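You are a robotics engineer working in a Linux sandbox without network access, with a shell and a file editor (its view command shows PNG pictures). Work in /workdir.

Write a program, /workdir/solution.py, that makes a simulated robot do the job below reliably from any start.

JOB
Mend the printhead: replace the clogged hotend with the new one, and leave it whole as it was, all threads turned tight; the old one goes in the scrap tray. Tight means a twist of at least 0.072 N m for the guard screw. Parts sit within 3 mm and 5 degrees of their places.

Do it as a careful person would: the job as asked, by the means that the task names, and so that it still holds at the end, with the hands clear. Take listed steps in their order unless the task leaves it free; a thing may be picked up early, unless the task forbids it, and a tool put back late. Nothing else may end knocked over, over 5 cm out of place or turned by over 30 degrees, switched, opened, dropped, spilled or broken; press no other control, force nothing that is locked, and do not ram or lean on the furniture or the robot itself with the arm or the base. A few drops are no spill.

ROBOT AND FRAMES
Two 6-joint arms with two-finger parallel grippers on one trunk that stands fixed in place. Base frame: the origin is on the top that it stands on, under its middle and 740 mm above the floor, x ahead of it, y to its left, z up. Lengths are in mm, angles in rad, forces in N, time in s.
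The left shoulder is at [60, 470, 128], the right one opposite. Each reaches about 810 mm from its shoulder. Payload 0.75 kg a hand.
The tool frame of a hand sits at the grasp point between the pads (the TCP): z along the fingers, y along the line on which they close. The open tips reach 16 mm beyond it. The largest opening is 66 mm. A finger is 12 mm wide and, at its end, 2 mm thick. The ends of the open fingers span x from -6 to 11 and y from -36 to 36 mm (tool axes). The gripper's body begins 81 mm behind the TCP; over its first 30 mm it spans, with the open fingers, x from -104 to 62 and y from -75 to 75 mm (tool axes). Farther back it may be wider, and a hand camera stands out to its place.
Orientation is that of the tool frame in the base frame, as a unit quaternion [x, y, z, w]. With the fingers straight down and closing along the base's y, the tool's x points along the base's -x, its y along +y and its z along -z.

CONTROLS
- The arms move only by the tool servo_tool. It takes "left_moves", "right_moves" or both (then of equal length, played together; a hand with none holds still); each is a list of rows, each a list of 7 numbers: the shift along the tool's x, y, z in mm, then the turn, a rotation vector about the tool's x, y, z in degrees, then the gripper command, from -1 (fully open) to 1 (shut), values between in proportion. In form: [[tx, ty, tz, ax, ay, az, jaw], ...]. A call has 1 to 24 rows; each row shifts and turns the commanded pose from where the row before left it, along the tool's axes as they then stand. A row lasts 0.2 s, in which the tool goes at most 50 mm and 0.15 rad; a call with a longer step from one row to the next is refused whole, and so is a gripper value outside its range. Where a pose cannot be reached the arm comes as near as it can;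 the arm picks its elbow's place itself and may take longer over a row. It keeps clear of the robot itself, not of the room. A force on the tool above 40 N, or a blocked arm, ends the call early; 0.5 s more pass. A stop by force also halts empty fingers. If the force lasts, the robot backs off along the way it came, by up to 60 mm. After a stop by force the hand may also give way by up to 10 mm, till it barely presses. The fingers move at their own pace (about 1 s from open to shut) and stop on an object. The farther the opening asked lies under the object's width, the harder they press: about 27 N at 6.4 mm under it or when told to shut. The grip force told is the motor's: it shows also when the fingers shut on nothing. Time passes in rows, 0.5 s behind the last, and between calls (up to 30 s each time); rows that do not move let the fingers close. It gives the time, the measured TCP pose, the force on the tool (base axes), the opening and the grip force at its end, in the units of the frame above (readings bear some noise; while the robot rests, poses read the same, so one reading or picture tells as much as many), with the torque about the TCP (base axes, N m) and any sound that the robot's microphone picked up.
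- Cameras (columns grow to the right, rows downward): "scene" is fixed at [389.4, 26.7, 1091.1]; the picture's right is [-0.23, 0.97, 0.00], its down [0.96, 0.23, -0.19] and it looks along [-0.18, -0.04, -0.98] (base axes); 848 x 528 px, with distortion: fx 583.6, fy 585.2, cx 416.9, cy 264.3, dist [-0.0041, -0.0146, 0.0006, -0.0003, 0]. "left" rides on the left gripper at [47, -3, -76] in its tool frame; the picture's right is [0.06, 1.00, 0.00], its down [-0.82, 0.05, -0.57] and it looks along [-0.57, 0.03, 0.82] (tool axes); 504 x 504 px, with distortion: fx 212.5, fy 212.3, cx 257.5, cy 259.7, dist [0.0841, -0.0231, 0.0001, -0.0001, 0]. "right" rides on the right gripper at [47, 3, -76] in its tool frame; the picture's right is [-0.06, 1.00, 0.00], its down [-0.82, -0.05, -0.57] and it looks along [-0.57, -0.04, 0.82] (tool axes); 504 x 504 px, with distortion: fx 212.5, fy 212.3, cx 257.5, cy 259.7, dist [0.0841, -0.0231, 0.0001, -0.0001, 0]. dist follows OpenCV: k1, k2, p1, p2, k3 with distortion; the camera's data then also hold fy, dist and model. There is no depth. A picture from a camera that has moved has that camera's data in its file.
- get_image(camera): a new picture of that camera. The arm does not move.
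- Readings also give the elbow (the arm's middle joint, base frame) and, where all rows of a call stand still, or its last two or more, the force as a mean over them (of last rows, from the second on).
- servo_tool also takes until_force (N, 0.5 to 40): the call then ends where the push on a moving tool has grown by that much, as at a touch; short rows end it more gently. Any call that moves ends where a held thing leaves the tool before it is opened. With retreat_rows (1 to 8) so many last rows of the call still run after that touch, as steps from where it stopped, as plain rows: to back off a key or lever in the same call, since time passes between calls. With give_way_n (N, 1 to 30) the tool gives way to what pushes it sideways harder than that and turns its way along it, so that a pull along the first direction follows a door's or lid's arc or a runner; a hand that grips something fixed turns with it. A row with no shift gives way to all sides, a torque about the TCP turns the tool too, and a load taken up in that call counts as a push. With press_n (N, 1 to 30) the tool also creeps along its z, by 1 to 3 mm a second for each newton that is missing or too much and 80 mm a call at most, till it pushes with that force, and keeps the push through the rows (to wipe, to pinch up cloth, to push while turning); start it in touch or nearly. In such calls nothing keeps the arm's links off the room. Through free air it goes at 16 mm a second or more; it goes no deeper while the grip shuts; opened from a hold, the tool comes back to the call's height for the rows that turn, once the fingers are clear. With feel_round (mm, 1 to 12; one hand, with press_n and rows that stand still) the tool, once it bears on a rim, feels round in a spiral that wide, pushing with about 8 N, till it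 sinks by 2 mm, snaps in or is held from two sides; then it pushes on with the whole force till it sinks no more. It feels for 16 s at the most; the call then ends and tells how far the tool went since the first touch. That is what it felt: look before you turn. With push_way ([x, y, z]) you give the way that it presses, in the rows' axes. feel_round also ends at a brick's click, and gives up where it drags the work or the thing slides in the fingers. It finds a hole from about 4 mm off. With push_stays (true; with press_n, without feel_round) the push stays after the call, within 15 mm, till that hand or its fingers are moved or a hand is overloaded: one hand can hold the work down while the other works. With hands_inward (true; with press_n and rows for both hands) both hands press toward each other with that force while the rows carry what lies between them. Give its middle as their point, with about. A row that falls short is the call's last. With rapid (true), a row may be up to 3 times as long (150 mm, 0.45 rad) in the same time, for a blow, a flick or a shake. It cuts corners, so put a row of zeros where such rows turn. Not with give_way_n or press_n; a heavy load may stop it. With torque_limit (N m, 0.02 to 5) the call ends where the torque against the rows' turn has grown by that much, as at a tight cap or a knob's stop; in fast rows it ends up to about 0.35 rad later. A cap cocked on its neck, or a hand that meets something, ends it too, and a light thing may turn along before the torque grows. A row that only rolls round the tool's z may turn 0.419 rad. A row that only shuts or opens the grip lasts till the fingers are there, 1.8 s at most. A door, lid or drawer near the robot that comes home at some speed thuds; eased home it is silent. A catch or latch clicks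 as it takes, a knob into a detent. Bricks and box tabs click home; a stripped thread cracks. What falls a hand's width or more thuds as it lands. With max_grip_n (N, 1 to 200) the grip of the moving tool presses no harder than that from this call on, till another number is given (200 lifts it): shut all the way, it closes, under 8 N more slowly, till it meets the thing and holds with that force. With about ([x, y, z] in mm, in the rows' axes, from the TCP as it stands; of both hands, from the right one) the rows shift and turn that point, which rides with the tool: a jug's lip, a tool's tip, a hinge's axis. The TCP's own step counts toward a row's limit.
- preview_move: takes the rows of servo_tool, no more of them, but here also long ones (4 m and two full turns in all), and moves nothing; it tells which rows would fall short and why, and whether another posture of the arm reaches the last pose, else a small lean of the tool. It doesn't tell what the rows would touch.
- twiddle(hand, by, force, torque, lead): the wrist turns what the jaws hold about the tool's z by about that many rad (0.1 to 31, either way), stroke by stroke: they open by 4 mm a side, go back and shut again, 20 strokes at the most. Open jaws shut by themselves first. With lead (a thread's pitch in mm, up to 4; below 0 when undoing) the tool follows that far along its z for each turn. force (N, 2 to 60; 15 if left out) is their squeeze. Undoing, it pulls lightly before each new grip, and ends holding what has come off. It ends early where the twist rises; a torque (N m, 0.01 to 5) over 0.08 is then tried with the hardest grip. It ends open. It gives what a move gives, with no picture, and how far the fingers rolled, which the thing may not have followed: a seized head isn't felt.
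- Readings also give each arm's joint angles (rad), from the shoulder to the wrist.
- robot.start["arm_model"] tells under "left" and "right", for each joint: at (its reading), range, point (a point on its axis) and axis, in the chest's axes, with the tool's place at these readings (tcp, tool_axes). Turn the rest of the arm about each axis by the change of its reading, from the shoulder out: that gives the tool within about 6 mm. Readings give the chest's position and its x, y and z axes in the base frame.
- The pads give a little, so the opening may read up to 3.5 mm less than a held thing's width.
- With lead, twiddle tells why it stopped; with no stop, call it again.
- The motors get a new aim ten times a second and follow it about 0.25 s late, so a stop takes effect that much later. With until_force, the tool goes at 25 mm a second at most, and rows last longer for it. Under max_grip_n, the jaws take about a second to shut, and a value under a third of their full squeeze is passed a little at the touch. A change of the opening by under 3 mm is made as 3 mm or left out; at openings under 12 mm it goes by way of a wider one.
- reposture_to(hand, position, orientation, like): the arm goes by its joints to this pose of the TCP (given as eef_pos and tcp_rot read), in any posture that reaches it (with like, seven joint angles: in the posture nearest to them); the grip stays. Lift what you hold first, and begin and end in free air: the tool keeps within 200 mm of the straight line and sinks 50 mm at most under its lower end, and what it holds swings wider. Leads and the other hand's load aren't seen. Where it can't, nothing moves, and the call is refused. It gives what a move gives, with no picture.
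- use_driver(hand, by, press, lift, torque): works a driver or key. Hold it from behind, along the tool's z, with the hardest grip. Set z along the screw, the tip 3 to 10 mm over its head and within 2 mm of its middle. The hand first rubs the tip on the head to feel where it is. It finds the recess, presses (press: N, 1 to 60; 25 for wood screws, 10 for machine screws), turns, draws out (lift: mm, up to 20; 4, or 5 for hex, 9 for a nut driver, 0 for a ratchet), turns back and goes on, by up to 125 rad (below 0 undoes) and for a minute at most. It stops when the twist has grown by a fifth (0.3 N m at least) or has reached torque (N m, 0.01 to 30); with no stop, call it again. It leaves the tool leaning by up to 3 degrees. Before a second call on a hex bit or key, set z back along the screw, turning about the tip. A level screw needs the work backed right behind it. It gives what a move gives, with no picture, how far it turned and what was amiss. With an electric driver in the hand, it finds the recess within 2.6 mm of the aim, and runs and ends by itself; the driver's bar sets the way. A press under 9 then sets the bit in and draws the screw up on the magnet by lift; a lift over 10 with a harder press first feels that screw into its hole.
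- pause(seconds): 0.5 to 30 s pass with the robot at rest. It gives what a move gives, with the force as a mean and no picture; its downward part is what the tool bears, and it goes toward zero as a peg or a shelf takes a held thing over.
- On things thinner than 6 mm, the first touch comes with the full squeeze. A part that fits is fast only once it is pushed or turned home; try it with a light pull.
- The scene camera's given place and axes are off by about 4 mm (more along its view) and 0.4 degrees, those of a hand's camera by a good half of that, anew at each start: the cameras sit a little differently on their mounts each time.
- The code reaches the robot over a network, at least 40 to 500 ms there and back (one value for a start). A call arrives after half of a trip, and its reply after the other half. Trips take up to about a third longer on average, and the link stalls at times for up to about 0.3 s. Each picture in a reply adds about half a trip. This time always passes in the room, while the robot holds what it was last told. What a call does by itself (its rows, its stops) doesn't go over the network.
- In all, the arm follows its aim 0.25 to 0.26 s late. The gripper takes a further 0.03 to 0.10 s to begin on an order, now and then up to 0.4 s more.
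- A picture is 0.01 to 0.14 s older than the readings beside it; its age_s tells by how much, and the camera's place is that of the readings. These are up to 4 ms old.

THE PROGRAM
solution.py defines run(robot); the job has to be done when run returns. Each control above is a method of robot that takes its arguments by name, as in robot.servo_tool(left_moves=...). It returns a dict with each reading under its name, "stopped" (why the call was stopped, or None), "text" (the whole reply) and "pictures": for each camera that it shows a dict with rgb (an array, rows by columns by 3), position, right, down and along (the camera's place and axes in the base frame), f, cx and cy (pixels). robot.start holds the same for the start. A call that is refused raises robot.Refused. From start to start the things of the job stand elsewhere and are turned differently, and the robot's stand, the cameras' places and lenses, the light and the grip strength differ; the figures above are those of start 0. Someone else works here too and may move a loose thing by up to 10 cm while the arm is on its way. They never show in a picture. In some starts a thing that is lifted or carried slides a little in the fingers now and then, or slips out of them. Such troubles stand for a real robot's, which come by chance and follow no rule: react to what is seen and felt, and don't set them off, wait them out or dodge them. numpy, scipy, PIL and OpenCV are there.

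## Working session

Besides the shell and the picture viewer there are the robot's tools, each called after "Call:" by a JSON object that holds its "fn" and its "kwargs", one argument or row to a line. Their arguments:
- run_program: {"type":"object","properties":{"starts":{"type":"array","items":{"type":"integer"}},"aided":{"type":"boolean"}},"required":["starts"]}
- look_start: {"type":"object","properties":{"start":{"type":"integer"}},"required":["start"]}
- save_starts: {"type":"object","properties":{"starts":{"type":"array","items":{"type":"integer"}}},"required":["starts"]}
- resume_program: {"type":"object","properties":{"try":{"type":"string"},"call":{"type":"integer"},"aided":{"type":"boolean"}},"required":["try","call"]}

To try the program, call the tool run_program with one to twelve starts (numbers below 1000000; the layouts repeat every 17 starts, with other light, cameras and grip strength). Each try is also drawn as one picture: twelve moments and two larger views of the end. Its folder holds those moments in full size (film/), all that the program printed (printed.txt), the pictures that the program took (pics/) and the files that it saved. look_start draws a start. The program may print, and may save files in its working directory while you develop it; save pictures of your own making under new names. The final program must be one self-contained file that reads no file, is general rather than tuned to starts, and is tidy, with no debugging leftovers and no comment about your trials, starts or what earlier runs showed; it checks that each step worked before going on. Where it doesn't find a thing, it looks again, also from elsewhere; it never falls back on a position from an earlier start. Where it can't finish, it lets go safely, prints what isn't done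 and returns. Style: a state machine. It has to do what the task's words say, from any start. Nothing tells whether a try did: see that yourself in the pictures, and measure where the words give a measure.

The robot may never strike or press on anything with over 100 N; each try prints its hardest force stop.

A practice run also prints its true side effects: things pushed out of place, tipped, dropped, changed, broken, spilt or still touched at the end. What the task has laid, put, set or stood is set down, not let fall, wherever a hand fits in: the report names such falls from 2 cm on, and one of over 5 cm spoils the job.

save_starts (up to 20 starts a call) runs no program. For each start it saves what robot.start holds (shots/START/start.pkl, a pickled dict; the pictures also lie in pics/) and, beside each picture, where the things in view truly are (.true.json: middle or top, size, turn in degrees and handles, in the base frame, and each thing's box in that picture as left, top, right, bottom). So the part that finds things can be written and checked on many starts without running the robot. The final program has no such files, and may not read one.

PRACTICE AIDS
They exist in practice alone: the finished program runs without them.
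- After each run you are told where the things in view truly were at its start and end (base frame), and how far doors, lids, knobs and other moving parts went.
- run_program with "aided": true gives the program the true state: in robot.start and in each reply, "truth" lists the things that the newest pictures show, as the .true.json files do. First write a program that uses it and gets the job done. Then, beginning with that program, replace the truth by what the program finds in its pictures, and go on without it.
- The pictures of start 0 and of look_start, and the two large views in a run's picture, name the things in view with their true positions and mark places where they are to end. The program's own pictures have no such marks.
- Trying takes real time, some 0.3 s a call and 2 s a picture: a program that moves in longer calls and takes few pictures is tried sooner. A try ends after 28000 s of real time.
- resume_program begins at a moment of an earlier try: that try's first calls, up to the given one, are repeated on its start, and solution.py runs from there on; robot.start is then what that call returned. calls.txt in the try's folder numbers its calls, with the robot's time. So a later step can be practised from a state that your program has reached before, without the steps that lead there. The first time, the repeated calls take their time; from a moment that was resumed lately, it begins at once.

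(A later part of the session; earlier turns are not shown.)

```bash
cd /workdir && sed -n 308,566p src/60_job.py
```

```text
            arm.grip(opening)
            raise Trouble(f"the fingers did not shut on the {part.name} as they should")
        part.put(part.pose, arm, IN_HAND)

    def pick_up(self, arm, part, grasps=None):
        self.take(arm, part, grasps)
        arm.move(shift(0, 0, 35) @ arm.pose, 12)
        self.check_hold(arm, part)

    def check_hold(self, arm, thing):
        """Makes sure that a thing is still in the fingers, and sees how it lies there now."""
        if arm.opening < thing.width - 4:
            raise Trouble(f"the {thing.name} has slipped from the fingers")
        if thing is self.old:
            return
        picture, before, fits = arm.picture(), thing.place, []
        for doubt in (IN_HAND, (5, 5, 5, 0.15, 0.15, 0.15)):
            thing.put(arm.pose @ before, arm, doubt)
            share = self.bench.observe(arm, thing, picture=picture)[thing]
            fits.append((share - 0.08 * len(fits), thing.place, thing.doubt))
            if share > 0.7:
                break
        _, thing.place, thing.doubt = max(fits, key=lambda fit: fit[0])

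    def raised(self, part):
        """How far a part is above its seat, in line with the posts."""
        return apply(inverse(self.carriage.pose) @ part.pose, NECK)[2] - NECK[2]

    def carriage_lifted(self, arm, *subjects):
        """Tells, by a look, whether the carriage has come up out of its nest."""
        carriage = self.carriage
        carriage.place = level(carriage.place, 0)
        carriage.loosen((0.8, 0.8, 1.5, 0.025, 0.025, 0.015))
        self.bench.observe(arm, *subjects)
        if carriage.place[2, 3] > 1.5 or tilt_of(carriage.place) > 0.025:
            return True
        carriage.place = level(carriage.place, 0)
        carriage.loosen(JOLTED)
        return False

    def seat_carriage(self):
        """Takes the carriage by its motor, and draws it off the nest's rim so that it sinks back."""
        arm, carriage = self.near, self.carriage
        grasps = [downward((56, 0, 31), yaw) @ shift(0, 0, -TIP) @ PAD for yaw in (0, np.pi)]
        poses = self.bench.choose(arm, ([shift(0, 0, up) @ carriage.pose @ grasp for up in (0, 45)] for grasp in grasps),
                                  ignore=[self.nest], opening=FULL_OPENING, table=False)
        if not poses:
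            raise Trouble("the near hand cannot get at the motor")
        grasp = inverse(carriage.pose) @ poses[0]
        self.bench.travel(arm, poses[1], FULL_OPENING)
        if not self.carriage_lifted(arm):
            return
        arm.move(shift(0, 0, 17) @ carriage.pose @ grasp, 14)
        arm.settle(carriage.pose @ grasp, 1.0, 3)
        arm.grip(0)
        held = inverse(carriage.pose) @ arm.pose
        rounds = [shift(radius * np.cos(angle), radius * np.sin(angle), height) for radius, angle, height
                  in zip(np.linspace(4, 0, 17), np.arange(17) * np.pi / 4, np.linspace(7, 0, 17))]
        arm.follow([arm.joints(arm.reading_for(self.nest.pose @ step @ held)) for step in rounds], touch=True)
        arm.ease()
        arm.grip(FULL_OPENING)
        arm.move(shift(0, 0, 45) @ arm.pose, 12)
        carriage.place = np.eye(4)

    def draw_off(self, part):
        """Lifts a part that the fingers hold off the carriage, swaying it where it catches. If it won't come, lets go."""
        arm, start = self.near, self.near.pose
        posts, axes = apply(self.carriage.pose, (POST_X, 0, 42)), self.carriage.pose[:3, :3]
        height = part.catch + 4.5

        def lag():
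            return start[2, 3] + height - arm.pose[2, 3]

        def sway():
            heights = np.minimum(height + np.linspace(-lag(), lag(), 14), height)
            tilts = [3 * DEG * axes @ (np.sin(angle), np.cos(angle), 0) for angle in np.arange(14) * np.pi / 4]
            arm.follow([arm.joints(arm.reading_for(shift(0, 0, up) @ about(posts, pose(turn=tilt)) @ start))
                        for up, tilt in [*zip(heights, tilts), *[(height, 0 * Z)] * 2]], touch=True)

        while height < part.meets + 9:
            if not part.catch or height > part.catch + 5:
                arm.move(shift(0, 0, height) @ start, 2.5, touch=True)
            for _ in range(3):
                if part.catch and lag() > 2.3:
                    sway()
            if (lag() > 2.3 or height > part.meets + 4) and self.carriage_lifted(arm, part):
                arm.move(shift(0, 0, 1) @ start, 3, touch=True)
                self.let_go(arm, part, self.carriage.pose, self.carriage)
                return False
            height += 2.5 if lag() > 2.3 else 4.5
        arm.move(shift(0, 0, part.lift) @ start, 8)
        self.check_hold(arm, part)
        return True

    def remove(self, part, grasps=None):
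        """Takes a part off the carriage, with a fresh grip as often as it binds."""
        for _ in range(6):
            if part.on is not self.carriage:
                return
            self.take(self.near, part, grasps)
            self.draw_off(part)
        if part.on is self.carriage:
            raise Trouble(f"the {part.name} does not come off")

    def let_go(self, arm, part, frame, on=None):
        arm.ease()
        arm.grip(part.opening)
        part.put(frame, on, SEATED if on is self.carriage else ON_TABLE)
        arm.move(shift(0, 0, 45) @ arm.pose, 12)

    def lay(self, arm, part, frame):
        """Sets a part down at a level pose, feeling for the ground."""
        def aim(height):
            return shift(0, 0, height) @ frame @ inverse(part.place)

        self.bench.travel(arm, aim(45))
        self.check_hold(arm, part)
        arm.move(aim(7), 13)
        for height in (-2, -4.5, -7):
            arm.move(aim(height), 2.5, touch=True)
            if arm.pose[2, 3] - aim(height)[2, 3] > 1.8:
                break
        if arm.pose[2, 3] - aim(0)[2, 3] > 8:
            raise Trouble(f"something is in the way under the {part.name}")
        self.let_go(arm, part, level(part.pose, frame[2, 3]))

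    def free_spot(self, arm, part, towards, yaws, suits=lambda frame: True):
        """A place on the bare table, as near to a point as may be, for the part that a hand holds."""
        fingers = np.array([(0, side * (part.opening / 2 + 8), TIP) for side in (1, -1)])
        footprint = np.vstack([part.shape.points, apply(inverse(part.place), fingers)])
        waiting = [thing.middle[:2] for thing in (self.new, self.old) if thing.on is None]
        cells = grid(np.arange(-150, 450, 15), np.arange(-420, 421, 15))
        cells = cells[self.room(cells) > 14]

        def options():
            for cell in cells[np.argsort(np.linalg.norm(cells - towards, axis=1))][:500]:
                for yaw in yaws:
                    frame = flat(*cell, yaw, part.rest) @ shift(-part.grasps[0][0, 3])
                    points = apply(frame, footprint)
                    if self.room(points).min() > 13 and all(np.linalg.norm(points[:, :2] - other, axis=1).min() > 75 for other in waiting):
                        poses = [shift(0, 0, up) @ frame @ inverse(part.place) for up in (0, 50)]
                        if all(map(arm.reaches, poses)) and suits(frame):
                            yield poses

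        poses = self.bench.choose(arm, options(), 26, 8, opening=part.opening, table=False)
        if not poses:
            raise Trouble(f"no room on the table for the {part.name}")
        return poses[0] @ part.place

    def park(self, part, arm):
        """Lays the part that a hand holds on the table, on that hand's side of the printhead."""
        if part.on is arm:
            side = unit(arm.shoulder[:2] - self.nest.middle[:2])
            yaws = yaw_of(self.nest.pose) + np.array([0, 45, -45, 90, -90]) * DEG
            self.lay(arm, part, self.free_spot(arm, part, apply(self.nest.pose, GUARD.mark)[:2] + 130 * side, yaws))
            self.bench.sight(arm, part)

    def hand_over(self, part, giver, taker, grasps):
        """Lays a hotend down where the taker can get at it by one of the grasps."""
        def suits(frame):
            return self.grasp_for(taker, part, frame, grasps, least=14) is not None

        yaws = yaw_of(part.pose) + np.array([0, 45, -45, 90, -90, 135, -135, 180]) * DEG
        self.lay(giver, part, self.free_spot(giver, part, (self.nest.middle[0], 0), yaws, suits))
        self.bench.sight(giver, part)

    def in_tray(self, hotend):
        ends = apply(inverse(self.tray.pose) @ hotend.pose, [(-62, 0, 23), (-2, 0, 23)])
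        return (np.abs(ends[:, :2]) < (62, 52)).all()

    def place_in_tray(self):
        """Brings the clogged hotend over the tray, wherever that now stands, and gives the pose for it there."""
        bench, far, old = self.bench, self.far, self.old
        for _ in range(4):
            frames = (self.tray.pose @ flat(x, y, yaw * DEG, 4 + old.rest) @ shift(32)
                      for x, y in ((0, 0), (12, 0), (-12, 0), (0, 8), (0, -8)) for yaw in range(0, 360, 30))
            options = sorted(([shift(0, 0, up) @ frame @ inverse(old.place) for up in (0, 70)] for frame in frames),
                             key=lambda poses: abs(far.joints(poses[0])[5]) // 0.9)
            poses = bench.choose(far, options, opening=old.opening, ignore=[self.tray], table=False)
            if not poses:
                raise Trouble("no way into the scrap tray")
            bench.travel(far, poses[1])
            self.tray.doubt = self.tray.doubt + np.diag(ON_TABLE) ** 2
            if bench.sight(far, self.tray):
                return poses[0] @ old.place
        raise Trouble("the scrap tray does not stay in one place")

    # ---- putting parts in

    def install(self, part, grasps=None):
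        """Takes a part from the table, or off again if it sits askew, and lowers it onto its seat."""
        arm, bench = self.near, self.bench
        self.remove(part, grasps)
        if part.on is not arm:
            self.pick_up(arm, part, grasps)

        def aim(height, offset=(0, 0)):
            return self.carriage.pose @ shift(*offset, height) @ inverse(part.place)

        bench.travel(arm, aim(part.lift + 6))
        self.check_hold(arm, part)
        arm.move(aim(part.meets + 6), 10)
        for offset in RETRY_OFFSETS:
            self.check_hold(arm, part)
            arm.settle(aim(part.meets + 2, offset), 0.5, 4, apply(part.place, NECK))
            if self.lower(part) < part.meets - 3:
                break
            arm.move(aim(part.meets + 6), 4)
        else:
            raise Trouble(f"the {part.name} does not find its seat")
        self.let_go(arm, part, self.carriage.pose, self.carriage)
        self.check_seated(part)

    def lower(self, part):
        """Lowers a part from just above its guides for as long as it sinks. Gives how high it is left."""
        arm, height = self.near, part.meets
        arm.nudge(-2.5 * Z, -5.5 * Z)
        for _ in range(3):
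            if part in (self.clamp, self.duct):
                arm.feel(3, 5)
            self.check_hold(arm, part)
            height, before = self.raised(part), height
            if height < 1 or before - height < 1.5:
                break
            if part not in (self.clamp, self.duct):
                arm.nudge(*np.linspace(0, -(height + 1) * Z, 3)[1:])
        return height

    def check_seated(self, part):
        for _ in range(3):
            part.put(self.carriage.pose, self.carriage, (1, 1, 2.5, 0.03, 0.03, 0.02))
            if not self.carriage_lifted(self.near, part):
                break
            view = self.near.pose
            self.seat_carriage()
            self.bench.travel(self.near, view)
        share = self.bench.observe(self.near, part)[part]
        if share < 0.55 or self.raised(part) > 1.8 or tilt_of(part.place) > 3 * DEG:
            raise Trouble(f"the {part.name} does not sit right")
        part.put(self.carriage.pose, self.carriage, SEATED)

    # ---- the electric driver

    def work_screws(self, wanted):
        if any(screw.state != wanted for screw in self.screws):
            self.take_driver()
            self.set_bar(wanted == "tight")
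            for screw in sorted(self.screws, key=lambda screw: norm(screw.middle - self.far.shoulder)):
                if screw.state != wanted:
                    self.turn_screw(screw, wanted)
        if self.driver.on is self.far:
            self.set_bar(self.bar_as_found)
            self.stow_driver()
        self.inspect_screws()
        for screw in self.screws:
            if screw.state != wanted:
                raise Trouble(f"the {screw.name} is not {wanted} yet")

    def over(self, screw, height, turn=0.0):
```

```bash
cd /workdir && cat src/50_bench.py
```

```text
# --------------------------------------------------------------------------- the bench: what is where

MARGIN = 22.0
ON_TABLE = (3, 3, 1.5, 0.01, 0.01, 0.05)
SPOTTED = (8, 8, 2, 0.01, 0.01, 0.12)
IN_HAND = (1.5, 1.5, 1.5, 0.03, 0.03, 0.03)


def apart(these, those):
    """The least gap between two sets of balls."""
    return (np.linalg.norm(these[:, None, :3] - those[:, :3], axis=2) - these[:, 3:] - those[:, 3]).min()


class Thing:
    """A thing, where it is (in the base frame, or on a hand or another thing) and how well that is known."""

    def __init__(self, name, shape, rest=0.0):
        self.name, self.shape, self.rest = name, shape, rest
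        self.on = self.place = None
        self.loosen(ON_TABLE)

    @property
    def pose(self):
        return self.place if self.on is None else self.on.pose @ self.place

    @property
    def middle(self):
        return apply(self.pose, self.shape.mark)

    @property
    def vague(self):
        """Whether the thing has not been seen from close by where it now is."""
        return self.place is None or self.doubt[0, 0] > 5 ** 2

    def put(self, frame, on=None, doubt=ON_TABLE):
        self.on, self.place = on, frame if on is None else inverse(on.pose) @ frame
        self.loosen(doubt)

    def loosen(self, doubt):
        self.doubt = np.diag(np.square(doubt, dtype=float))

    def rides(self, *carriers):
        return self in carriers or self.on in carriers or (isinstance(self.on, Thing) and self.on.rides(*carriers))


class Room:
    """A map, made from pictures, of how far each spot lies from anything but bare table."""

    CORNER, STEP = np.array([-200.0, -480.0]), 4.0

    def __init__(self, pictures):
        xs, ys = (np.arange(low, high, self.STEP) for low, high in zip(self.CORNER, (500, 480)))
        cells = grid(xs, ys, [0.0]).reshape(len(xs), len(ys), 3)
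        central = (np.abs(cells[..., 0] - 120) < 170) & (np.abs(cells[..., 1]) < 350)
        bare = np.zeros(central.shape, bool)
        for picture in pictures:
            shown = picture.shows(cells) & (apply(inverse(picture.camera), cells)[..., 2] > 30)
            colour = sample(picture.log, picture.pixels(cells)) @ np.transpose([PALE, GREEN, BRIGHT])
            off = np.abs(colour - np.median(colour[shown & central], axis=0))
            bare |= shown & (off < (0.17, 0.07, 0.6)).all(2)
        self.map = cv2.distanceTransform(np.uint8(np.pad(bare[1:-1, 1:-1], 1)), cv2.DIST_L2, 5) * self.STEP

    def __call__(self, points):
        return sample(self.map, ((points[:, :2] - self.CORNER) / self.STEP)[:, ::-1])


class Bench:
    """Keeps track of the things, looks for them, and leads the arms among them."""

    def __init__(self, robot, arms, nest, things):
        self.robot, self.arms, self.nest, self.all = robot, arms, nest, things
        self.scene_change = np.eye(4)

    @property
    def things(self):
        return [thing for thing in self.all if thing.place is not None]

    # ---- looking

    def scene_picture(self):
        picture = Picture(self.robot.get_image(camera="scene")["pictures"]["scene"])
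        picture.camera = self.scene_change @ picture.camera
        return picture

    def observe(self, arm, *subjects, picture=None, hand=(1.2, 0.006)):
        """Fits the subjects, what they carry and, if the printhead is near, the hand's pose to a picture of the hand.

        Gives for each thing the share of its outline that was where the fit has it.
        """
        picture = picture or arm.picture()
        tool, to_camera = arm.pose, inverse(picture.camera)
        near_nest = norm(picture.camera[:3, 3] - self.nest.middle) < 340 and picture.shows(self.nest.pose[None, :3, 3])[0]
        drawn = [thing for thing in self.things if thing.rides(*subjects, *[self.nest] * int(near_nest))
                 and (thing.shape is not SCREW or thing in subjects)]
        roots = {arm: np.diag(np.repeat(hand, 3))} if near_nest else {}
        roots.update({thing: np.linalg.cholesky(thing.doubt + np.diag([0.08] * 3 + [0.001] * 3) ** 2)
                      for thing in drawn if thing is not self.nest})
        slots = {item: slice(6 * k, 6 * k + 6) for k, item in enumerate(roots)}
        hands = {other: other.pose for other in self.arms}

        def change(item, x):
            return from_twist(roots[item] @ x[slots[item]]) if item in roots else np.eye(4)

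        def pose_at(item, x):
            if isinstance(item, Arm):
                return hands[item] @ change(item, x)
            own = item.place @ about(item.shape.mark, change(item, x))
            return own if item.on is None else pose_at(item.on, x) @ own

        def scene(x):
            view = inverse(pose_at(arm, x) @ arm.mount)
            return [(thing.shape, view @ pose_at(thing, x)) for thing in drawn]

        start = np.zeros(6 * len(roots))
        for item, root in roots.items():
            shape, frame = (PRINTHEAD, self.nest.pose) if item is arm else (item.shape, item.pose)
            width = np.linalg.norm(root * np.array([1, 1, 1, 50, 50, 50])[:, None], 2)
            if width > 2.0:
                view = inverse(pose_at(arm, start) @ arm.mount)

                def frame_at(x):
                    if item is arm:
                        return inverse(tool @ from_twist(root @ x) @ arm.mount) @ frame
                    return view @ frame @ about(shape.mark, from_twist(root @ x))

                start[slots[item]] = scatter(picture, shape, frame_at, width)
        blockers = [(thing.shape, to_camera @ thing.pose) for thing in self.things if thing not in drawn]
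        fit = Fit(picture, scene, np.ones(len(start)), (7, 5, 3, 2, 1.5), start, blockers)
        shares = {thing: fit.hits[k] / max(fit.shown[k], 8) for k, thing in enumerate(drawn)}
        if near_nest and shares[self.nest] > 0.45 and fit.hits[drawn.index(self.nest)] > 20:
            arm.sighted(pose_at(arm, fit.x), roots[arm] @ fit.covariance[:6, :6] @ roots[arm].T)
        for thing in drawn:
            if thing in roots and shares[thing] > 0.45:
                thing.place = thing.place @ about(thing.shape.mark, change(thing, fit.x))
                thing.doubt = roots[thing] @ fit.covariance[slots[thing], slots[thing]] @ roots[thing].T
        return shares

    def spot(self, thing, pictures, span=None, shape=None):
        """Searches pictures for a thing on the table, everywhere or within span of its last place.

        A thing that was seen from close by and is still there keeps its pose.
        """
        region = {} if span is None else {"middle": thing.middle[:2], "span": (span, span)}
        blockers = [(MAST, np.eye(4))] + [(other.shape, other.pose) for other in self.things if not other.rides(thing)]
        found = []
        for picture in pictures:
            found += search(picture, shape or thing.shape, thing.rest, blockers=blockers, **region)
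            if any(sure > 0.62 for sure, _ in found):
                break

        def merit(pair):
            return pair[0] - (0 if thing.place is None else 0.03 * abs(wrap(yaw_of(pair[1]) - yaw_of(thing.pose))))

        found = [pair for pair in found if pair[0] > 0.48]
        if found:
            frame = level(max(found, key=merit)[1], thing.rest)
            if thing.vague or norm(apply(frame, thing.shape.mark) - thing.middle) > 25:
                thing.put(frame, doubt=SPOTTED)
        return bool(found)

    def lookouts(self):
        """Pictures from the scene camera, then from the free hands at one lookout after the other."""
        yield self.scene_picture()
        for radius, turn in ((230, 0), (330, 0.45), (330, -0.4), (230, 0.9)):
            for arm in self.arms:
                if not self.load(arm) and self.travel(arm, self.perch(arm, radius, turn), must=False):
                    yield arm.picture()

    def find(self, thing, **options):
        if not self.spot(thing, self.lookouts(), **options):
            raise Trouble(f"the {thing.name} is not to be seen")

    def sight(self, arm, thing):
        """Brings a thing on the table up to date from where the hand is. Tells whether it was about where it should be."""
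        picture, before = arm.picture(), thing.pose
        share = self.observe(arm, thing, picture=picture)[thing]
        if share < 0.7:
            seen = thing.place, thing.doubt
            thing.loosen(SPOTTED)
            if self.spot(thing, [picture], 140) and self.observe(arm, thing, picture=picture)[thing] > max(share + 0.1, 0.55):
                return False
            thing.place, thing.doubt = seen
            if share < 0.5:
                thing.loosen(SPOTTED)
                raise Trouble(f"the {thing.name} is not where it was")
        return norm(thing.middle - apply(before, thing.shape.mark)) < 8 and abs(wrap(yaw_of(thing.pose) - yaw_of(before))) < 0.12

    def visit(self, thing):
        """Has a close look at a thing on the table, with the nearer of the free hands that get there."""
        for arm in sorted(self.arms, key=lambda arm: norm(arm.shoulder - thing.middle)):
            views = ([arm.facing(thing.middle, turn, tilt, distance)]
                     for distance in (180, 230, 290) for tilt in (10, 30) for turn in (0, 40, -40))
            poses = None if self.load(arm) else self.choose(arm, views, 35, 15, ignore=[arm.other])
            if poses and self.travel(arm, poses[0], FULL_OPENING, must=False):
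                return self.sight(arm, thing)

    # ---- moving among the things

    def load(self, arm):
        return [thing for thing in self.things if thing.rides(arm)]

    def carried(self, arm):
        """Points all over what a hand holds, in the tool's frame."""
        into = inverse(arm.pose)
        return np.vstack([np.zeros((0, 3))] + [apply(into @ thing.pose, thing.shape.points) for thing in self.load(arm)])

    def bulk(self, arm, q, opening=None, carried=None):
        """What a hand holds, the hand and its forearm at joint angles q, as balls."""
        carried = self.carried(arm) if carried is None else carried
        return np.vstack([np.c_[apply(arm.forward(q), carried), np.full(len(carried), 1.0)], arm.balls(q, opening)])

    def clearance(self, arm, ignore=(), opening=None, table=True, laden=True):
        """A function that gives, for joint angles, the least gap between the arm with its load and all else."""
        carried = self.carried(arm) if laden else np.zeros((0, 3))
        obstacles = [(MAST, np.eye(4))] + [(thing.shape, inverse(thing.pose)) for thing in self.things
                                           if not thing.rides(arm, *ignore)]
        other = arm.other
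        other_q = other.joints(other.pose)
        others = np.vstack([other.trunk_balls(other_q)] + [other.balls(other_q)] * (other not in ignore))

        def gap(q):
            balls = self.bulk(arm, q, opening, carried)
            gaps = [(shape.distance(apply(into, balls[:, :3])) - balls[:, 3]).min() for shape, into in obstacles]
            low = balls if table else balls[balls[:, 3] > 20]
            return min(*gaps, apart(balls, others), apart(balls[:-7], arm.trunk_balls(q)), (low[:, 2] - low[:, 3]).min())

        return gap

    def choose(self, arm, options, good=MARGIN, least=4.0, **settings):
        """Of lists of poses, the first that the arm reaches with a good gap, or else the one with the best gap."""
        gap, best = self.clearance(arm, **settings), (least, None)
        for poses in options:
            if all(arm.reaches(tool) for tool in poses):
                room = min(gap(arm.joints(tool)) for tool in poses)
                if room >= good:
                    return poses
                if room > best[0]:
                    best = room, poses
        return best[1]

    def perch(self, arm, radius=230, turn=0.0):
        """A pose high over the arm's own side of the table, from which its camera overlooks the middle."""
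        heading = arm.heading((200, 0)) - turn * np.sign(arm.heading((200, 0)))
        return leaning((*(arm.shoulder[:2] + radius * np.array([np.cos(heading), np.sin(heading)])), 330), heading, 0)

    def travel(self, arm, target, opening=None, must=True, meet=False):
        """Takes the hand to a true pose by a way that keeps clear of everything.

        Unless the two are to meet, the other hand first goes to its perch if it is in the way.
        """
        other = arm.other
        if not meet:
            theirs = self.bulk(other, other.joints(other.pose))
            way = np.linspace(arm.joints(arm.pose), arm.joints(target), 6)[1:]
            if min(apart(self.bulk(arm, q), theirs) for q in way) < MARGIN / 2 and other.pose[2, 3] < 320:
                self.travel(other, self.perch(other), meet=True)
        ends = [arm.pose, target]
        start, goal = (arm.joints(tool) for tool in ends)
        gap = self.clearance(arm, opening=max(arm.opening, opening or 0))
        end_gaps = [gap(start), gap(goal)]

        def raised(tool, height, inward):
            pull = unit(np.r_[arm.shoulder[:2] - tool[:2, 3], 0])
            places = (shift(*(pull * way + Z * (height - tool[2, 3]))) @ tool for way in range(inward, inward + 200, 20))
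            return arm.joints(next((place for place in places if arm.reaches(place)), tool))

        def steps(a, b):
            way = norm(arm.forward(a)[:3, 3] - arm.forward(b)[:3, 3])
            count = int(max(way / 28, np.abs(b - a)[:5].max() / 0.09, abs(b - a)[5] / 0.12)) + 1
            return list(np.linspace(a, b, count + 1)[1:]) if np.abs(b - a).max() > 1e-4 else []

        top, best = max(tool[2, 3] for tool in ends), (-np.inf, None, 0)
        for rise, inward in ((None, 0), (0, 0), (30, 0), (70, 0), (30, 90), (130, 0), (130, 90), (200, 0), (200, 120), (280, 120)):
            stops = [start] + [raised(tool, top + rise, inward) for tool in ends if rise is not None] + [goal]
            path = [q for a, b in zip(stops, stops[1:]) for q in steps(a, b)] or [goal]
            gaps = np.array([gap(q) for q in path])
            places = np.array([arm.forward(q)[:3, 3] for q in path])
            needs = [end_gap + 0.25 * np.linalg.norm(places - tool[:3, 3], axis=1) for end_gap, tool in zip(end_gaps, ends)]
            spare = (gaps - np.minimum(np.min(needs, axis=0), MARGIN)).min()
            if spare > best[0]:
                best = spare, path, gaps.min()
            if spare > -3:
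                break
        spare, path, least = best
        if not arm.reaches(target) or (spare < -3 and least < 4) or (end_gaps[1] < 10 and not must):
            if must:
                raise Trouble(f"the {arm.side} hand has no clear way")
            return False
        offsets = np.linspace(arm.joints(arm.read) - start, arm.joints(arm.reading_for(target)) - goal, len(path) + 1)[1:]
        arm.follow(np.array(path) + offsets, opening)
        return True
```

```bash
cd /workdir && cat src/30_shapes.py; cat dev/mk.sh; cat dev/harness.py 2>/dev/null | head -120; ls dev
```

```text
# --------------------------------------------------------------------------- what the things look like
# The printhead's frame lies on the table under the carriage's middle, x from the nozzle to the motor.
# Each part is described where it sits in that frame.

POST_X, POST_Y = -7.0, 30.0
HEAD_TOP, RECESS, THREAD = 61.0, 3.3, 4.0
TIP = 16.0


def nest_edges(eye):
    return [outline(rectangle(-71.5, 71.5, -47.5, 47.5, 6), 5.7, 12.5, eye, TEAL),
            outline(hole(rectangle(-67.2, 67.2, -43, 43, 8)), None, 12.5, eye, TEAL),
            outline(rectangle(-80, 80, -65.9, 65.9, 10), 0, 3.7, eye, PALE)]


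def carriage_edges(eye):
    rows = [outline(circle(41.1, 0, 7.85, 16), 40.9, 40.9, eye, DARK),
            outline(rectangle(-9.8, -3.9, -12.1, 12.1, 2.5, 1.5), 10.8, None, eye, ORANGE)]
    for side in (1, -1):
        rows += [outline(circle(POST_X, side * 29.9, 2.33, 10), 53.5, 53.5, eye, DARK),
                 cylinder((POST_X, side * 29.9, 15), (POST_X, side * 29.9, 29), 7.05, eye, BRIGHT),
                 outline(rectangle(-9.8, -3.9, *sorted((side * 6.8, side * 12.1)), 1.5, 1.2), None, 27.3, eye, ORANGE)]
    return rows


def post_holes(top, eye, colour):
    return [outline(hole(circle(POST_X, side * POST_Y, 4.25)), None, top, eye, colour) for side in (1, -1)]


def guard_edges(eye):
    return [outline(rectangle(-52, 0, -38, 38, 3.5, 7), 54.3, 57, eye, YELLOW),
            outline(hole(circle(-29, 0, 17.8, 24)), 54.3, 57, eye, YELLOW)]


def duct_edges(eye):
    ring = rectangle(-52.1, 0.1, -38.1, 38.1, 3.5, 6.5)
    beside_rim = (ring[:, 2] < 0) & (np.abs(ring[:, 1]) < 24)
    return [outline(ring[~beside_rim], 39.4, 43.5, eye, GREEN)] + post_holes(43.5, eye, GREEN)


def fan_edges(eye):
    return [outline(circle(-29, 0, 6.87, 16), 52.5, 52.5, eye, BRIGHT)]


def clamp_edges(eye):
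    return [outline(rectangle(-14.1, 0.1, -37.7, 37.7, 2.5, 4), 31.3, 39.5, eye, RED)] + post_holes(39.5, eye, RED)


def hotend_shape(clogged):
    """The new hotend has a blue sock on its block; the clogged one is dark, with orange plastic round its nozzle."""
    def hotend_edges(eye):
        rim = circle(0, 23, 8, 22)
        rim = rim[(((eye[1:] - rim[:, :2]) * rim[:, 2:]).sum(1) > 0) == (eye[0] < 0)]
        radial = np.c_[np.zeros(len(rim)), rim[:, 2:]]
        block = silhouette((-57.6, -44.4, -10.2, 10.2, 11.7, 34), 2.8, eye, DARK if clogged else BLUE, 1.7)
        return [block[np.abs(block[:, 7]) < 0.5] if clogged else block,
                cylinder((-39, 0, 23), (-18, 0, 23), 11, eye, DARK if clogged else PALE, 4),
                cylinder((-8.5, 0, 23), (-5, 0, 23), 6, eye, ANY, 1.5),
                edges(np.c_[np.full(len(rim), -0.6), rim[:, :2]], unit(radial + X), np.cross(radial, X), ANY)]

    boxes = [(-57, -46, -9, 9, 13, 33), (-42, -15, -8, 8, 13, 34), (-15, 0, -5, 5, 17, 30), (-65, -58, -4, 4, 19, 27)]
    body = [((x, y, 23), STEEL, 0.22) for x, y in ((-34, 0), (-22, 5), (-22, -5), (-12, 0), (-5, 0))]
    if clogged:
        return Shape(hotend_edges, boxes, (-29, 0, 28), DARK, 3.0, body + [((-60, 0, 26), ORANGE, 0.15)])
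    return Shape(hotend_edges, boxes, (-51.5, 0, 28), PURE_BLUE, 3.0, body + [((-51, 0, 26), PURE_BLUE, 0.55)] * 3)


def screw_edges(eye):
    return [outline(circle(0, 0, 3.8, 20), HEAD_TOP - 2.2, HEAD_TOP - 0.9, eye, STEEL)]


def driver_edges(eye):
    """The electric driver: its frame lies at the bit's tip, z up its axis, x along its way bar."""
    rows = [silhouette((-20.6, 20.6, -20.3, 20.3, 111.7, 219.4), 4.7, eye, GREEN),
            cylinder((0, 0, 8), (0, 0, 76), 3.1, eye, ANY), cylinder((0, 0, 93), (0, 0, 96), 14.4, eye, DARK, 1.5)]
    if abs(eye[1]) > 45:
        pad = rectangle(-12.85, 12.85, 126, 189.5, 4)
        outward = np.c_[pad[:, 2], np.zeros(len(pad)), pad[:, 3]]
        points = np.c_[pad[:, 0], np.full(len(pad), np.sign(eye[1]) * 21.5), pad[:, 1]]
        rows.append(edges(points, outward, np.cross(outward, Y), (0.3, -1.0, 0.2)))
    return rows


def bar_shape(red_side, red_out):
    """The driver's way bar, with its red end toward the given side of x. With that end out, it drives screws in."""
    def bar_edges(eye):
        ends = ((red_side, 30 if red_out else 20, RED), (-red_side, 20 if red_out else 30, GREEN))
        return [silhouette((*sorted((side * 12, side * length)), -5, 5, 98, 106), 0.5, eye, colour, 1.5) for side, length, colour in ends]

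    return Shape(bar_edges, [(-14, 14, -12, 12, 90, 111)], (0, 0, 102))


def block_edges(eye):
    """The tool block: its frame lies under the electric driver's hole, y toward the hand screwdriver."""
    ring = rectangle(-35, 35, -52.5, 137.5, 8)
    return [cylinder((0, 83.5, 128), (0, 83.5, 184), 15, eye, YELLOW, 4),
            outline(ring, 70, 70, eye, (0.8, 0.8, 0.4)), outline(ring, 0, None, eye, DARK),
            outline(circle(0, 0, 5.1, 14), 70, 70, eye, DARK)]


def tray_edges(eye):
    return [outline(rectangle(-64, 64, -54, 54, 6), 0, 26, eye, RED)]


def leaflet_edges(eye):
    """The leaflet: its frame lies at the middle of its page's foot, x toward its back."""
    ring = rectangle(0, 297, -210, 210, 12)
    page = np.array([(0.451, 0, 0.892), Y])
    return [edges(ring[:, :2] @ page, ring[:, 2:] @ page, ring[:, :1:-1] @ page, WHITE)]


NEST = Shape(nest_edges, [(-79, 79, -65, 65, 0, 3), (-66, 66, -42, 42, 0, 10)])
CARRIAGE = Shape(carriage_edges, [(19, 64, -22, 22, 12, 41), (1, 20, -19, 19, 12, 33), (32, 50, -28, -21, 12, 36),
                                  (-13, -1, 24, 36, 12, 32), (-13, -1, -36, -24, 12, 32),
                                  (-11, -3, 26, 34, 32, 53), (-11, -3, -34, -26, 32, 53)])
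GUARD = Shape(guard_edges, [(-52, 0, -38, 38, 54, 57)], (-26, 0, 57), YELLOW)
DUCT = Shape(duct_edges, [(-52, 0, -38, 38, 40, 43.5), (-50, -17, -21, 21, 10, 40)], (-26, 0, 44), GREEN)
FAN = Shape(fan_edges, [(-49, -9, -20, 20, 44, 53)], (-29, 0, 53))
CLAMP = Shape(clamp_edges, [(-14, 0, -37, 37, 32, 39.5)], (-7, 0, 40), RED, 3.0)
NEW_HOTEND = hotend_shape(clogged=False)
OLD_HOTEND = hotend_shape(clogged=True)
SCREW = Shape(screw_edges, [(-3, 3, -3, 3, 58, HEAD_TOP)], (0, 0, HEAD_TOP), STEEL)
PRINTHEAD = Shape(lambda eye: nest_edges(eye) + guard_edges(eye),
                  [(-52, 0, -38, 38, 54, 57), (-52, 0, -36, 36, 32, 44), (-64, 64, -22, 22, 10, 41), (-79, 79, -65, 65, 0, 3)],
                  GUARD.mark, YELLOW, 6.0)
DRIVER = Shape(driver_edges, [(-19, 19, -19, 19, 111, 219), (-10, 10, -10, 10, 82, 110), (-2, 2, -2, 2, 0, 82)],
               (0, 0, 165), GREEN, 6.0)
BLOCK = Shape(block_edges, [(-34, 34, -52, 137, 0, 69), (-11, 11, 72, 95, 70, 196)], (0, 83.5, 155), YELLOW, 6.0)
MAST = Shape(lambda eye: [], [(-42, 42, -42, 42, 0, 95)] + [(-0.29 * z - 22, -0.29 * z + 22, -19, 19, z + 70, z + 115)
                                                            for z in range(20, 600, 45)])
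TRAY = Shape(tray_edges, [(-65, 65, -55, 55, 0, 4), (-64, -61, -54, 54, 0, 25), (61, 64, -54, 54, 0, 25),
                          (-64, 64, -54, -51, 0, 25), (-64, 64, 51, 54, 0, 25)], (0, 0, 10), RED, 8.0)
LEAFLET = Shape(leaflet_edges, [(0.505 * z + 8, 193 - 0.2 * z, -209, 209, 0, z + 14) for z in np.linspace(0, 250, 11)],
                (67, 0, 132), WHITE, 16.0)


def finger_lines(opening):
    """For each finger, in the tool's frame: the corners of its outline as the hand's camera sees it."""
    corners = np.array([(13.67, 13.45, -10), (8.87, 0.69, TIP), (8.87, 0, TIP), (-1.25, -0.05, TIP), (-10.58, 2.52, -10)])
    return [(corners + (0, opening / 2, 0)) * (1, side, 1) for side in (1, -1)]


def finger_shape(opening):
    rows = []
    for corners, side in zip(finger_lines(opening), (1, -1)):
        for first, outward, shares in ((0, X, np.linspace(0, 0.9, 14)), (2, -Y * side, np.linspace(0.2, 0.8, 8)),
                                       (3, -Y * side, np.linspace(0.1, 1.3, 14))):
            way = corners[first + 1] - corners[first]
            rows.append(edges(corners[first] + shares[:, None] * way, outward, unit(way), DARK))
    return Shape(lambda eye: rows)


def blank_fingers(picture, mount, opening):
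    """Marks what the fingers and the gripper hide in a hand camera's picture."""
    hidden = np.zeros(picture.clear.shape, np.uint8)
    for corners, side in zip(finger_lines(opening), (1, -1)):
        back, far = corners[1] + 2.6 * (corners[0] - corners[1]), corners[3] + 3 * (corners[4] - corners[3])
        knuckle = np.array([(29, opening / 2 + 4, -45), (29, 95, -45), (-25, 95, -62), (-25, opening / 2 + 4, -62)])
        for polygon in ([back, corners[1], corners[3], far, far + (0, side * 90, 0)], knuckle * (1, side, 1)):
            dense = np.vstack([np.linspace(a, b, 12) for a, b in zip(polygon, np.roll(polygon, -1, 0))])
            cv2.fillPoly(hidden, [np.round(picture.project(apply(inverse(mount), dense))).astype(np.int32)], 1)
    hidden[int(0.93 * len(hidden)):] = 1
    picture.clear[cv2.dilate(hidden, np.ones((7, 7), np.uint8)) > 0] = 0
#!/bin/bash
# usage: mk.sh 'python expression for run(robot)' [extra files]
cd /workdir; e="$1"; shift; cat src/*.py dev/harness.py "$@" > solution.py; printf "\n\ndef run(robot):\n    $e\n" >> solution.py; python3 -m py_compile solution.py; python3 -m pyflakes solution.py 2>/dev/null | head


# ---- development harness
import pickle as _pk, glob as _glob, time as _time, traceback as _tb
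np.set_printoptions(suppress=True, linewidth=220, precision=2)
_K = np.array([1, 1, 1, 1 / DEG, 1 / DEG, 1 / DEG])
from builtins import print
_LOG = open('trace.txt', 'w')
def T(*a): print(*a, file=_LOG, flush=True)
class Tap:
    def __init__(s, r): s._r = r; s.start = r.start; s.Refused = r.Refused; s.log = []; s.n = 0; s.truth = {}; s.clock = 0
    def __getattr__(s, k):
        f = getattr(s._r, k)
        def g(**kw):
            r = f(**kw); s.n += 1; s.clock = r.get('clock', s.clock)
            if 'truth' in r: s.truth = r['truth']
            if r.get('heard') or r.get('stopped'): T(f'[{s.n}] !!', r.get('heard'), r.get('stopped'))
            s.log.append((s.n, k, kw, {a: b for a, b in r.items() if a not in ('pictures', 'text')})); return r
        return g
_TRUE = {'fan guard': ('fan guard', (-26, 0, 53.5)), 'fan duct': ('fan duct', (-26, 0, 29)), 'neck clamp': ('neck clamp', (-7, 0, 34.5)), 'new hotend': ('new hotend', (-32, 0, 23)),
         'clogged hotend': ('clogged hotend', (-32, 0, 23)), 'carriage': ('printhead carriage', (0, 0, 30)), 'electric driver': ('electric cross screwdriver shaft', (0, 0, 0)),
         'tool block': ('tool block', (0, 42.5, 35)), 'scrap tray': ('scrap tray', (0, 0, 13)), 'small fan': ('small fan', (-29, 0, 49))}
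def tru(job, th):
    n, p = _TRUE.get(th.name, (None, None))
    for t in job.robot.truth or []:
        if t['name'] == n and ('pivot' if 'shaft' in n else 'centre') in t:
            c = np.array(t['pivot' if 'shaft' in n else 'centre'], float)
            return f' est{apply(th.pose, p).round(1)} true{c} y{(yaw_of(th.pose)/DEG-90+180)%360-180:.1f}/{t.get("yaw")} t{tilt_of(th.pose)/DEG:.1f}/{t.get("tilt", t.get("axis"))}'
    return ''
def scr(job): return [(t['centre'], t['yaw'], t['tilt']) for t in job.robot.truth or [] if t['name'] == 'guard screw']
def dump(job):
    ref = lambda o: None if o is None else ('arm', o.side) if isinstance(o, Arm) else ('thing', o.name)
    return dict(n=job.robot.n, near=job.near.side, arms=[{k: v for k, v in a.__dict__.items() if k not in ('robot', 'reply', 'other')} for a in job.arms],
                things={t.name: dict(on=ref(t.on), place=t.place, doubt=t.doubt, state=getattr(t, 'state', None)) for t in job.bench.all},
                job={k: v for k, v in job.__dict__.items() if k in ('bar', 'bar_as_found', 'driver_home')}, room=job.room and job.room.map, scene=job.bench.scene_change)
def undump(job, d, reply):
    job.robot.n = d['n']; arms = {a.side: a for a in job.arms}; th = {t.name: t for t in job.bench.all}
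    for a, v in zip(job.arms, d['arms']):
        a.__dict__.update(v); a.trim = np.zeros(3); a.robot = job.robot
        if reply:
            a.note(reply); assert norm(a.read[:3, 3] - v['read'][:3, 3]) < 5, 'replay differs from the checkpoint'
    job.near = arms[d['near']]; job.far = [a for a in job.arms if a is not job.near][0]
    for n, v in d['things'].items():
        t = th[n]; t.place, t.doubt = v['place'], v['doubt']; t.on = v['on'] and (arms if v['on'][0] == 'arm' else th)[v['on'][1]]
        if v['state']: t.state = v['state']
    job.__dict__.update(d['job']); job.room = Room.__new__(Room); job.room.map = d['room']; job.bench.scene_change = d['scene']
def ck(job, name):
    T(f'=== {name} call {job.robot.n} t={job.robot.clock:.0f}'); _pk.dump(dump(job), open(f'ck_{job.robot.n}.pkl', 'wb'))
def instrument(job, stop=None):
    global print
    if getattr(print, '__name__', '') != 'both':
        plain = print
        def both(*a, file=None, **k):
            plain(*a, file=file, **k)
            if file is None: plain(f'[{job.robot.n}] ##', *a, file=_LOG, flush=True)
        print = both
    b = job.bench; obs = b.observe
    def observe(arm, *subjects, picture=None, **kw):
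        picture = picture or arm.picture(); before = arm.pose; d0 = dump(job); n0 = len(arm.sightings); s0 = arm.slack
        sh = obs(arm, *subjects, picture=picture, **kw); n = job.robot.n
        _pk.dump(dict(rgb=picture.rgb.astype('uint8'), clear=picture.clear > 0, focal=picture.focal, centre=picture.centre, dist=picture.dist, cam=arm.pose @ arm.mount, cam0=picture.camera,
                      tool=arm.pose, read=arm.read, truth=job.robot.truth, side=arm.side, before=d0, subjects=[s.name for s in subjects], kw=kw,
                      placed={t.name: t.pose for t in b.things}, drawn=[t.name for t in sh]), open(f'o_{n}.pkl', 'wb'))
        T(f'[{n}] obs {arm.side[0]}', (twist_of(inverse(before) @ arm.pose) * _K).round(1) if arm.slack is not s0 else '-', ' '.join(f'{t.name.split()[-1][:5]}:{v:.2f}' for t, v in sh.items()), *[tru(job, s) for s in subjects], *[('H', apply(inverse(job.carriage.pose), s.pose[:3, 3] if s is job.driver else s.middle).round(1)) for s in subjects if norm(s.middle - job.nest.middle) < 250], *([scr(job)] if any(isinstance(s, Screw) for s in subjects) else []))
        return sh
    b.observe = observe; sp = b.spot
    def spot(thing, *a, **kw):
        r = sp(thing, *a, **kw); T(f'[{job.robot.n}] spot', thing.name, r and (thing.pose[:2, 3].round(), round(yaw_of(thing.pose) / DEG)), tru(job, thing) if r else ''); return r
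    b.spot = spot
    for name in [k for k in vars(Job) if not k.startswith('_') and callable(vars(Job)[k]) and k not in ('run', 'over', 'raised', 'attempt', 'on_guides', 'in_tray', 'grasp_for', 'check_hold', 'read_bar')]:
        def wrapd(f=getattr(job, name), name=name):
            def g(*a, **kw):
                if f.__func__.__code__.co_argcount == 1 and name not in ('map_room', 'look_round', 'draw_bit', 'inspect_screws', 'seat_carriage', 'place_in_tray'): ck(job, name)
                elif name != 'carriage_lifted': T(f'[{job.robot.n}] t={job.robot.clock:.0f} >', name, *[getattr(x, 'name', getattr(x, 'side', '')) for x in a])
                if name == stop: raise SystemExit
                r = f(*a, **kw)
                if name in ('set_bit', 'run_driver', 'draw_bit', 'draw_off', 'lower'): T('   ->', name, r, *([scr(job)] if a and a[0] is job.guard or name == 'draw_bit' else []), *(['bit %.1f' % job.bit_height] if 'bit' in name or 'driver' in name else []))
                if name == 'carriage_lifted' and r: T(f'[{job.robot.n}]   -> lifted', (twist_of(job.carriage.place) * _K).round(1), tru(job, job.carriage))
                if name == 'inspect_screws': T('   ->', [(round(s.height, 1), s.state) for s in job.screws], scr(job))
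                return r
            return g
        setattr(job, name, wrapd())
def begin(robot, resume=None, stop=None):
    robot = Tap(robot)
    if resume:
        run_, call = resume; folder = _glob.glob(f'/workdir/runs/{run_}*')[0]; d = _pk.load(open(f'{folder}/ck_{call}.pkl', 'rb'))
        reply = robot.start if 'left_eef_pos' in robot.start else robot._r.pause(seconds=0.5)
        robot.start = _pk.load(open(f'{folder}/start.pkl' if _glob.glob(f'{folder}/start.pkl') else f'/workdir/shots/{folder.split("start")[-1]}/start.pkl', 'rb')); _pk.dump(robot.start, open('start.pkl', 'wb')); job = Job(robot); undump(job, d, reply)
        if reply is not robot._r.start: robot.n += 1
    else: job = Job(robot); _pk.dump(robot.start, open('start.pkl', 'wb'))
    instrument(job, stop); return job
def harness(robot, body, resume=None, stop=None):
    job = begin(robot, resume, stop)
    try: body(job)
    except SystemExit: print('stopped')
    except BaseException: _tb.print_exc(limit=-3); T(_tb.format_exc())
    finally: ck(job, 'end'); _pk.dump(job.robot.log, open('log.pkl', 'wb')); print('t', job.robot.clock, 'calls', job.robot.n)
ba0.py
ba_f.py
base0.py
crop.py
dbg.py
dims.py
e1.py
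e10.py
e11.py
e12.py
e13.py
e14.py
e15.py
e16.py
e17.py
e18.py
e19.py
e2.py
e20.py
e21.py
e22.py
e23.py
e24.py
e25.py
e26.py
e27.py
e28.py
e29.py
e3.py
e30.py
e31.py
e32.py
e33.py
e34.py
e35.py
e36.py
e37.py
e38.py
e4.py
e5.py
e6.py
e7.py
e8.py
e9.py
ed.py
f_hot.py
harness.py
ik.py
kin.py
lay.py
lg.py
mk.sh
old
plot.py
sn.py
srch.py
st.sh
tr.sh
vis0.py
x.py
```

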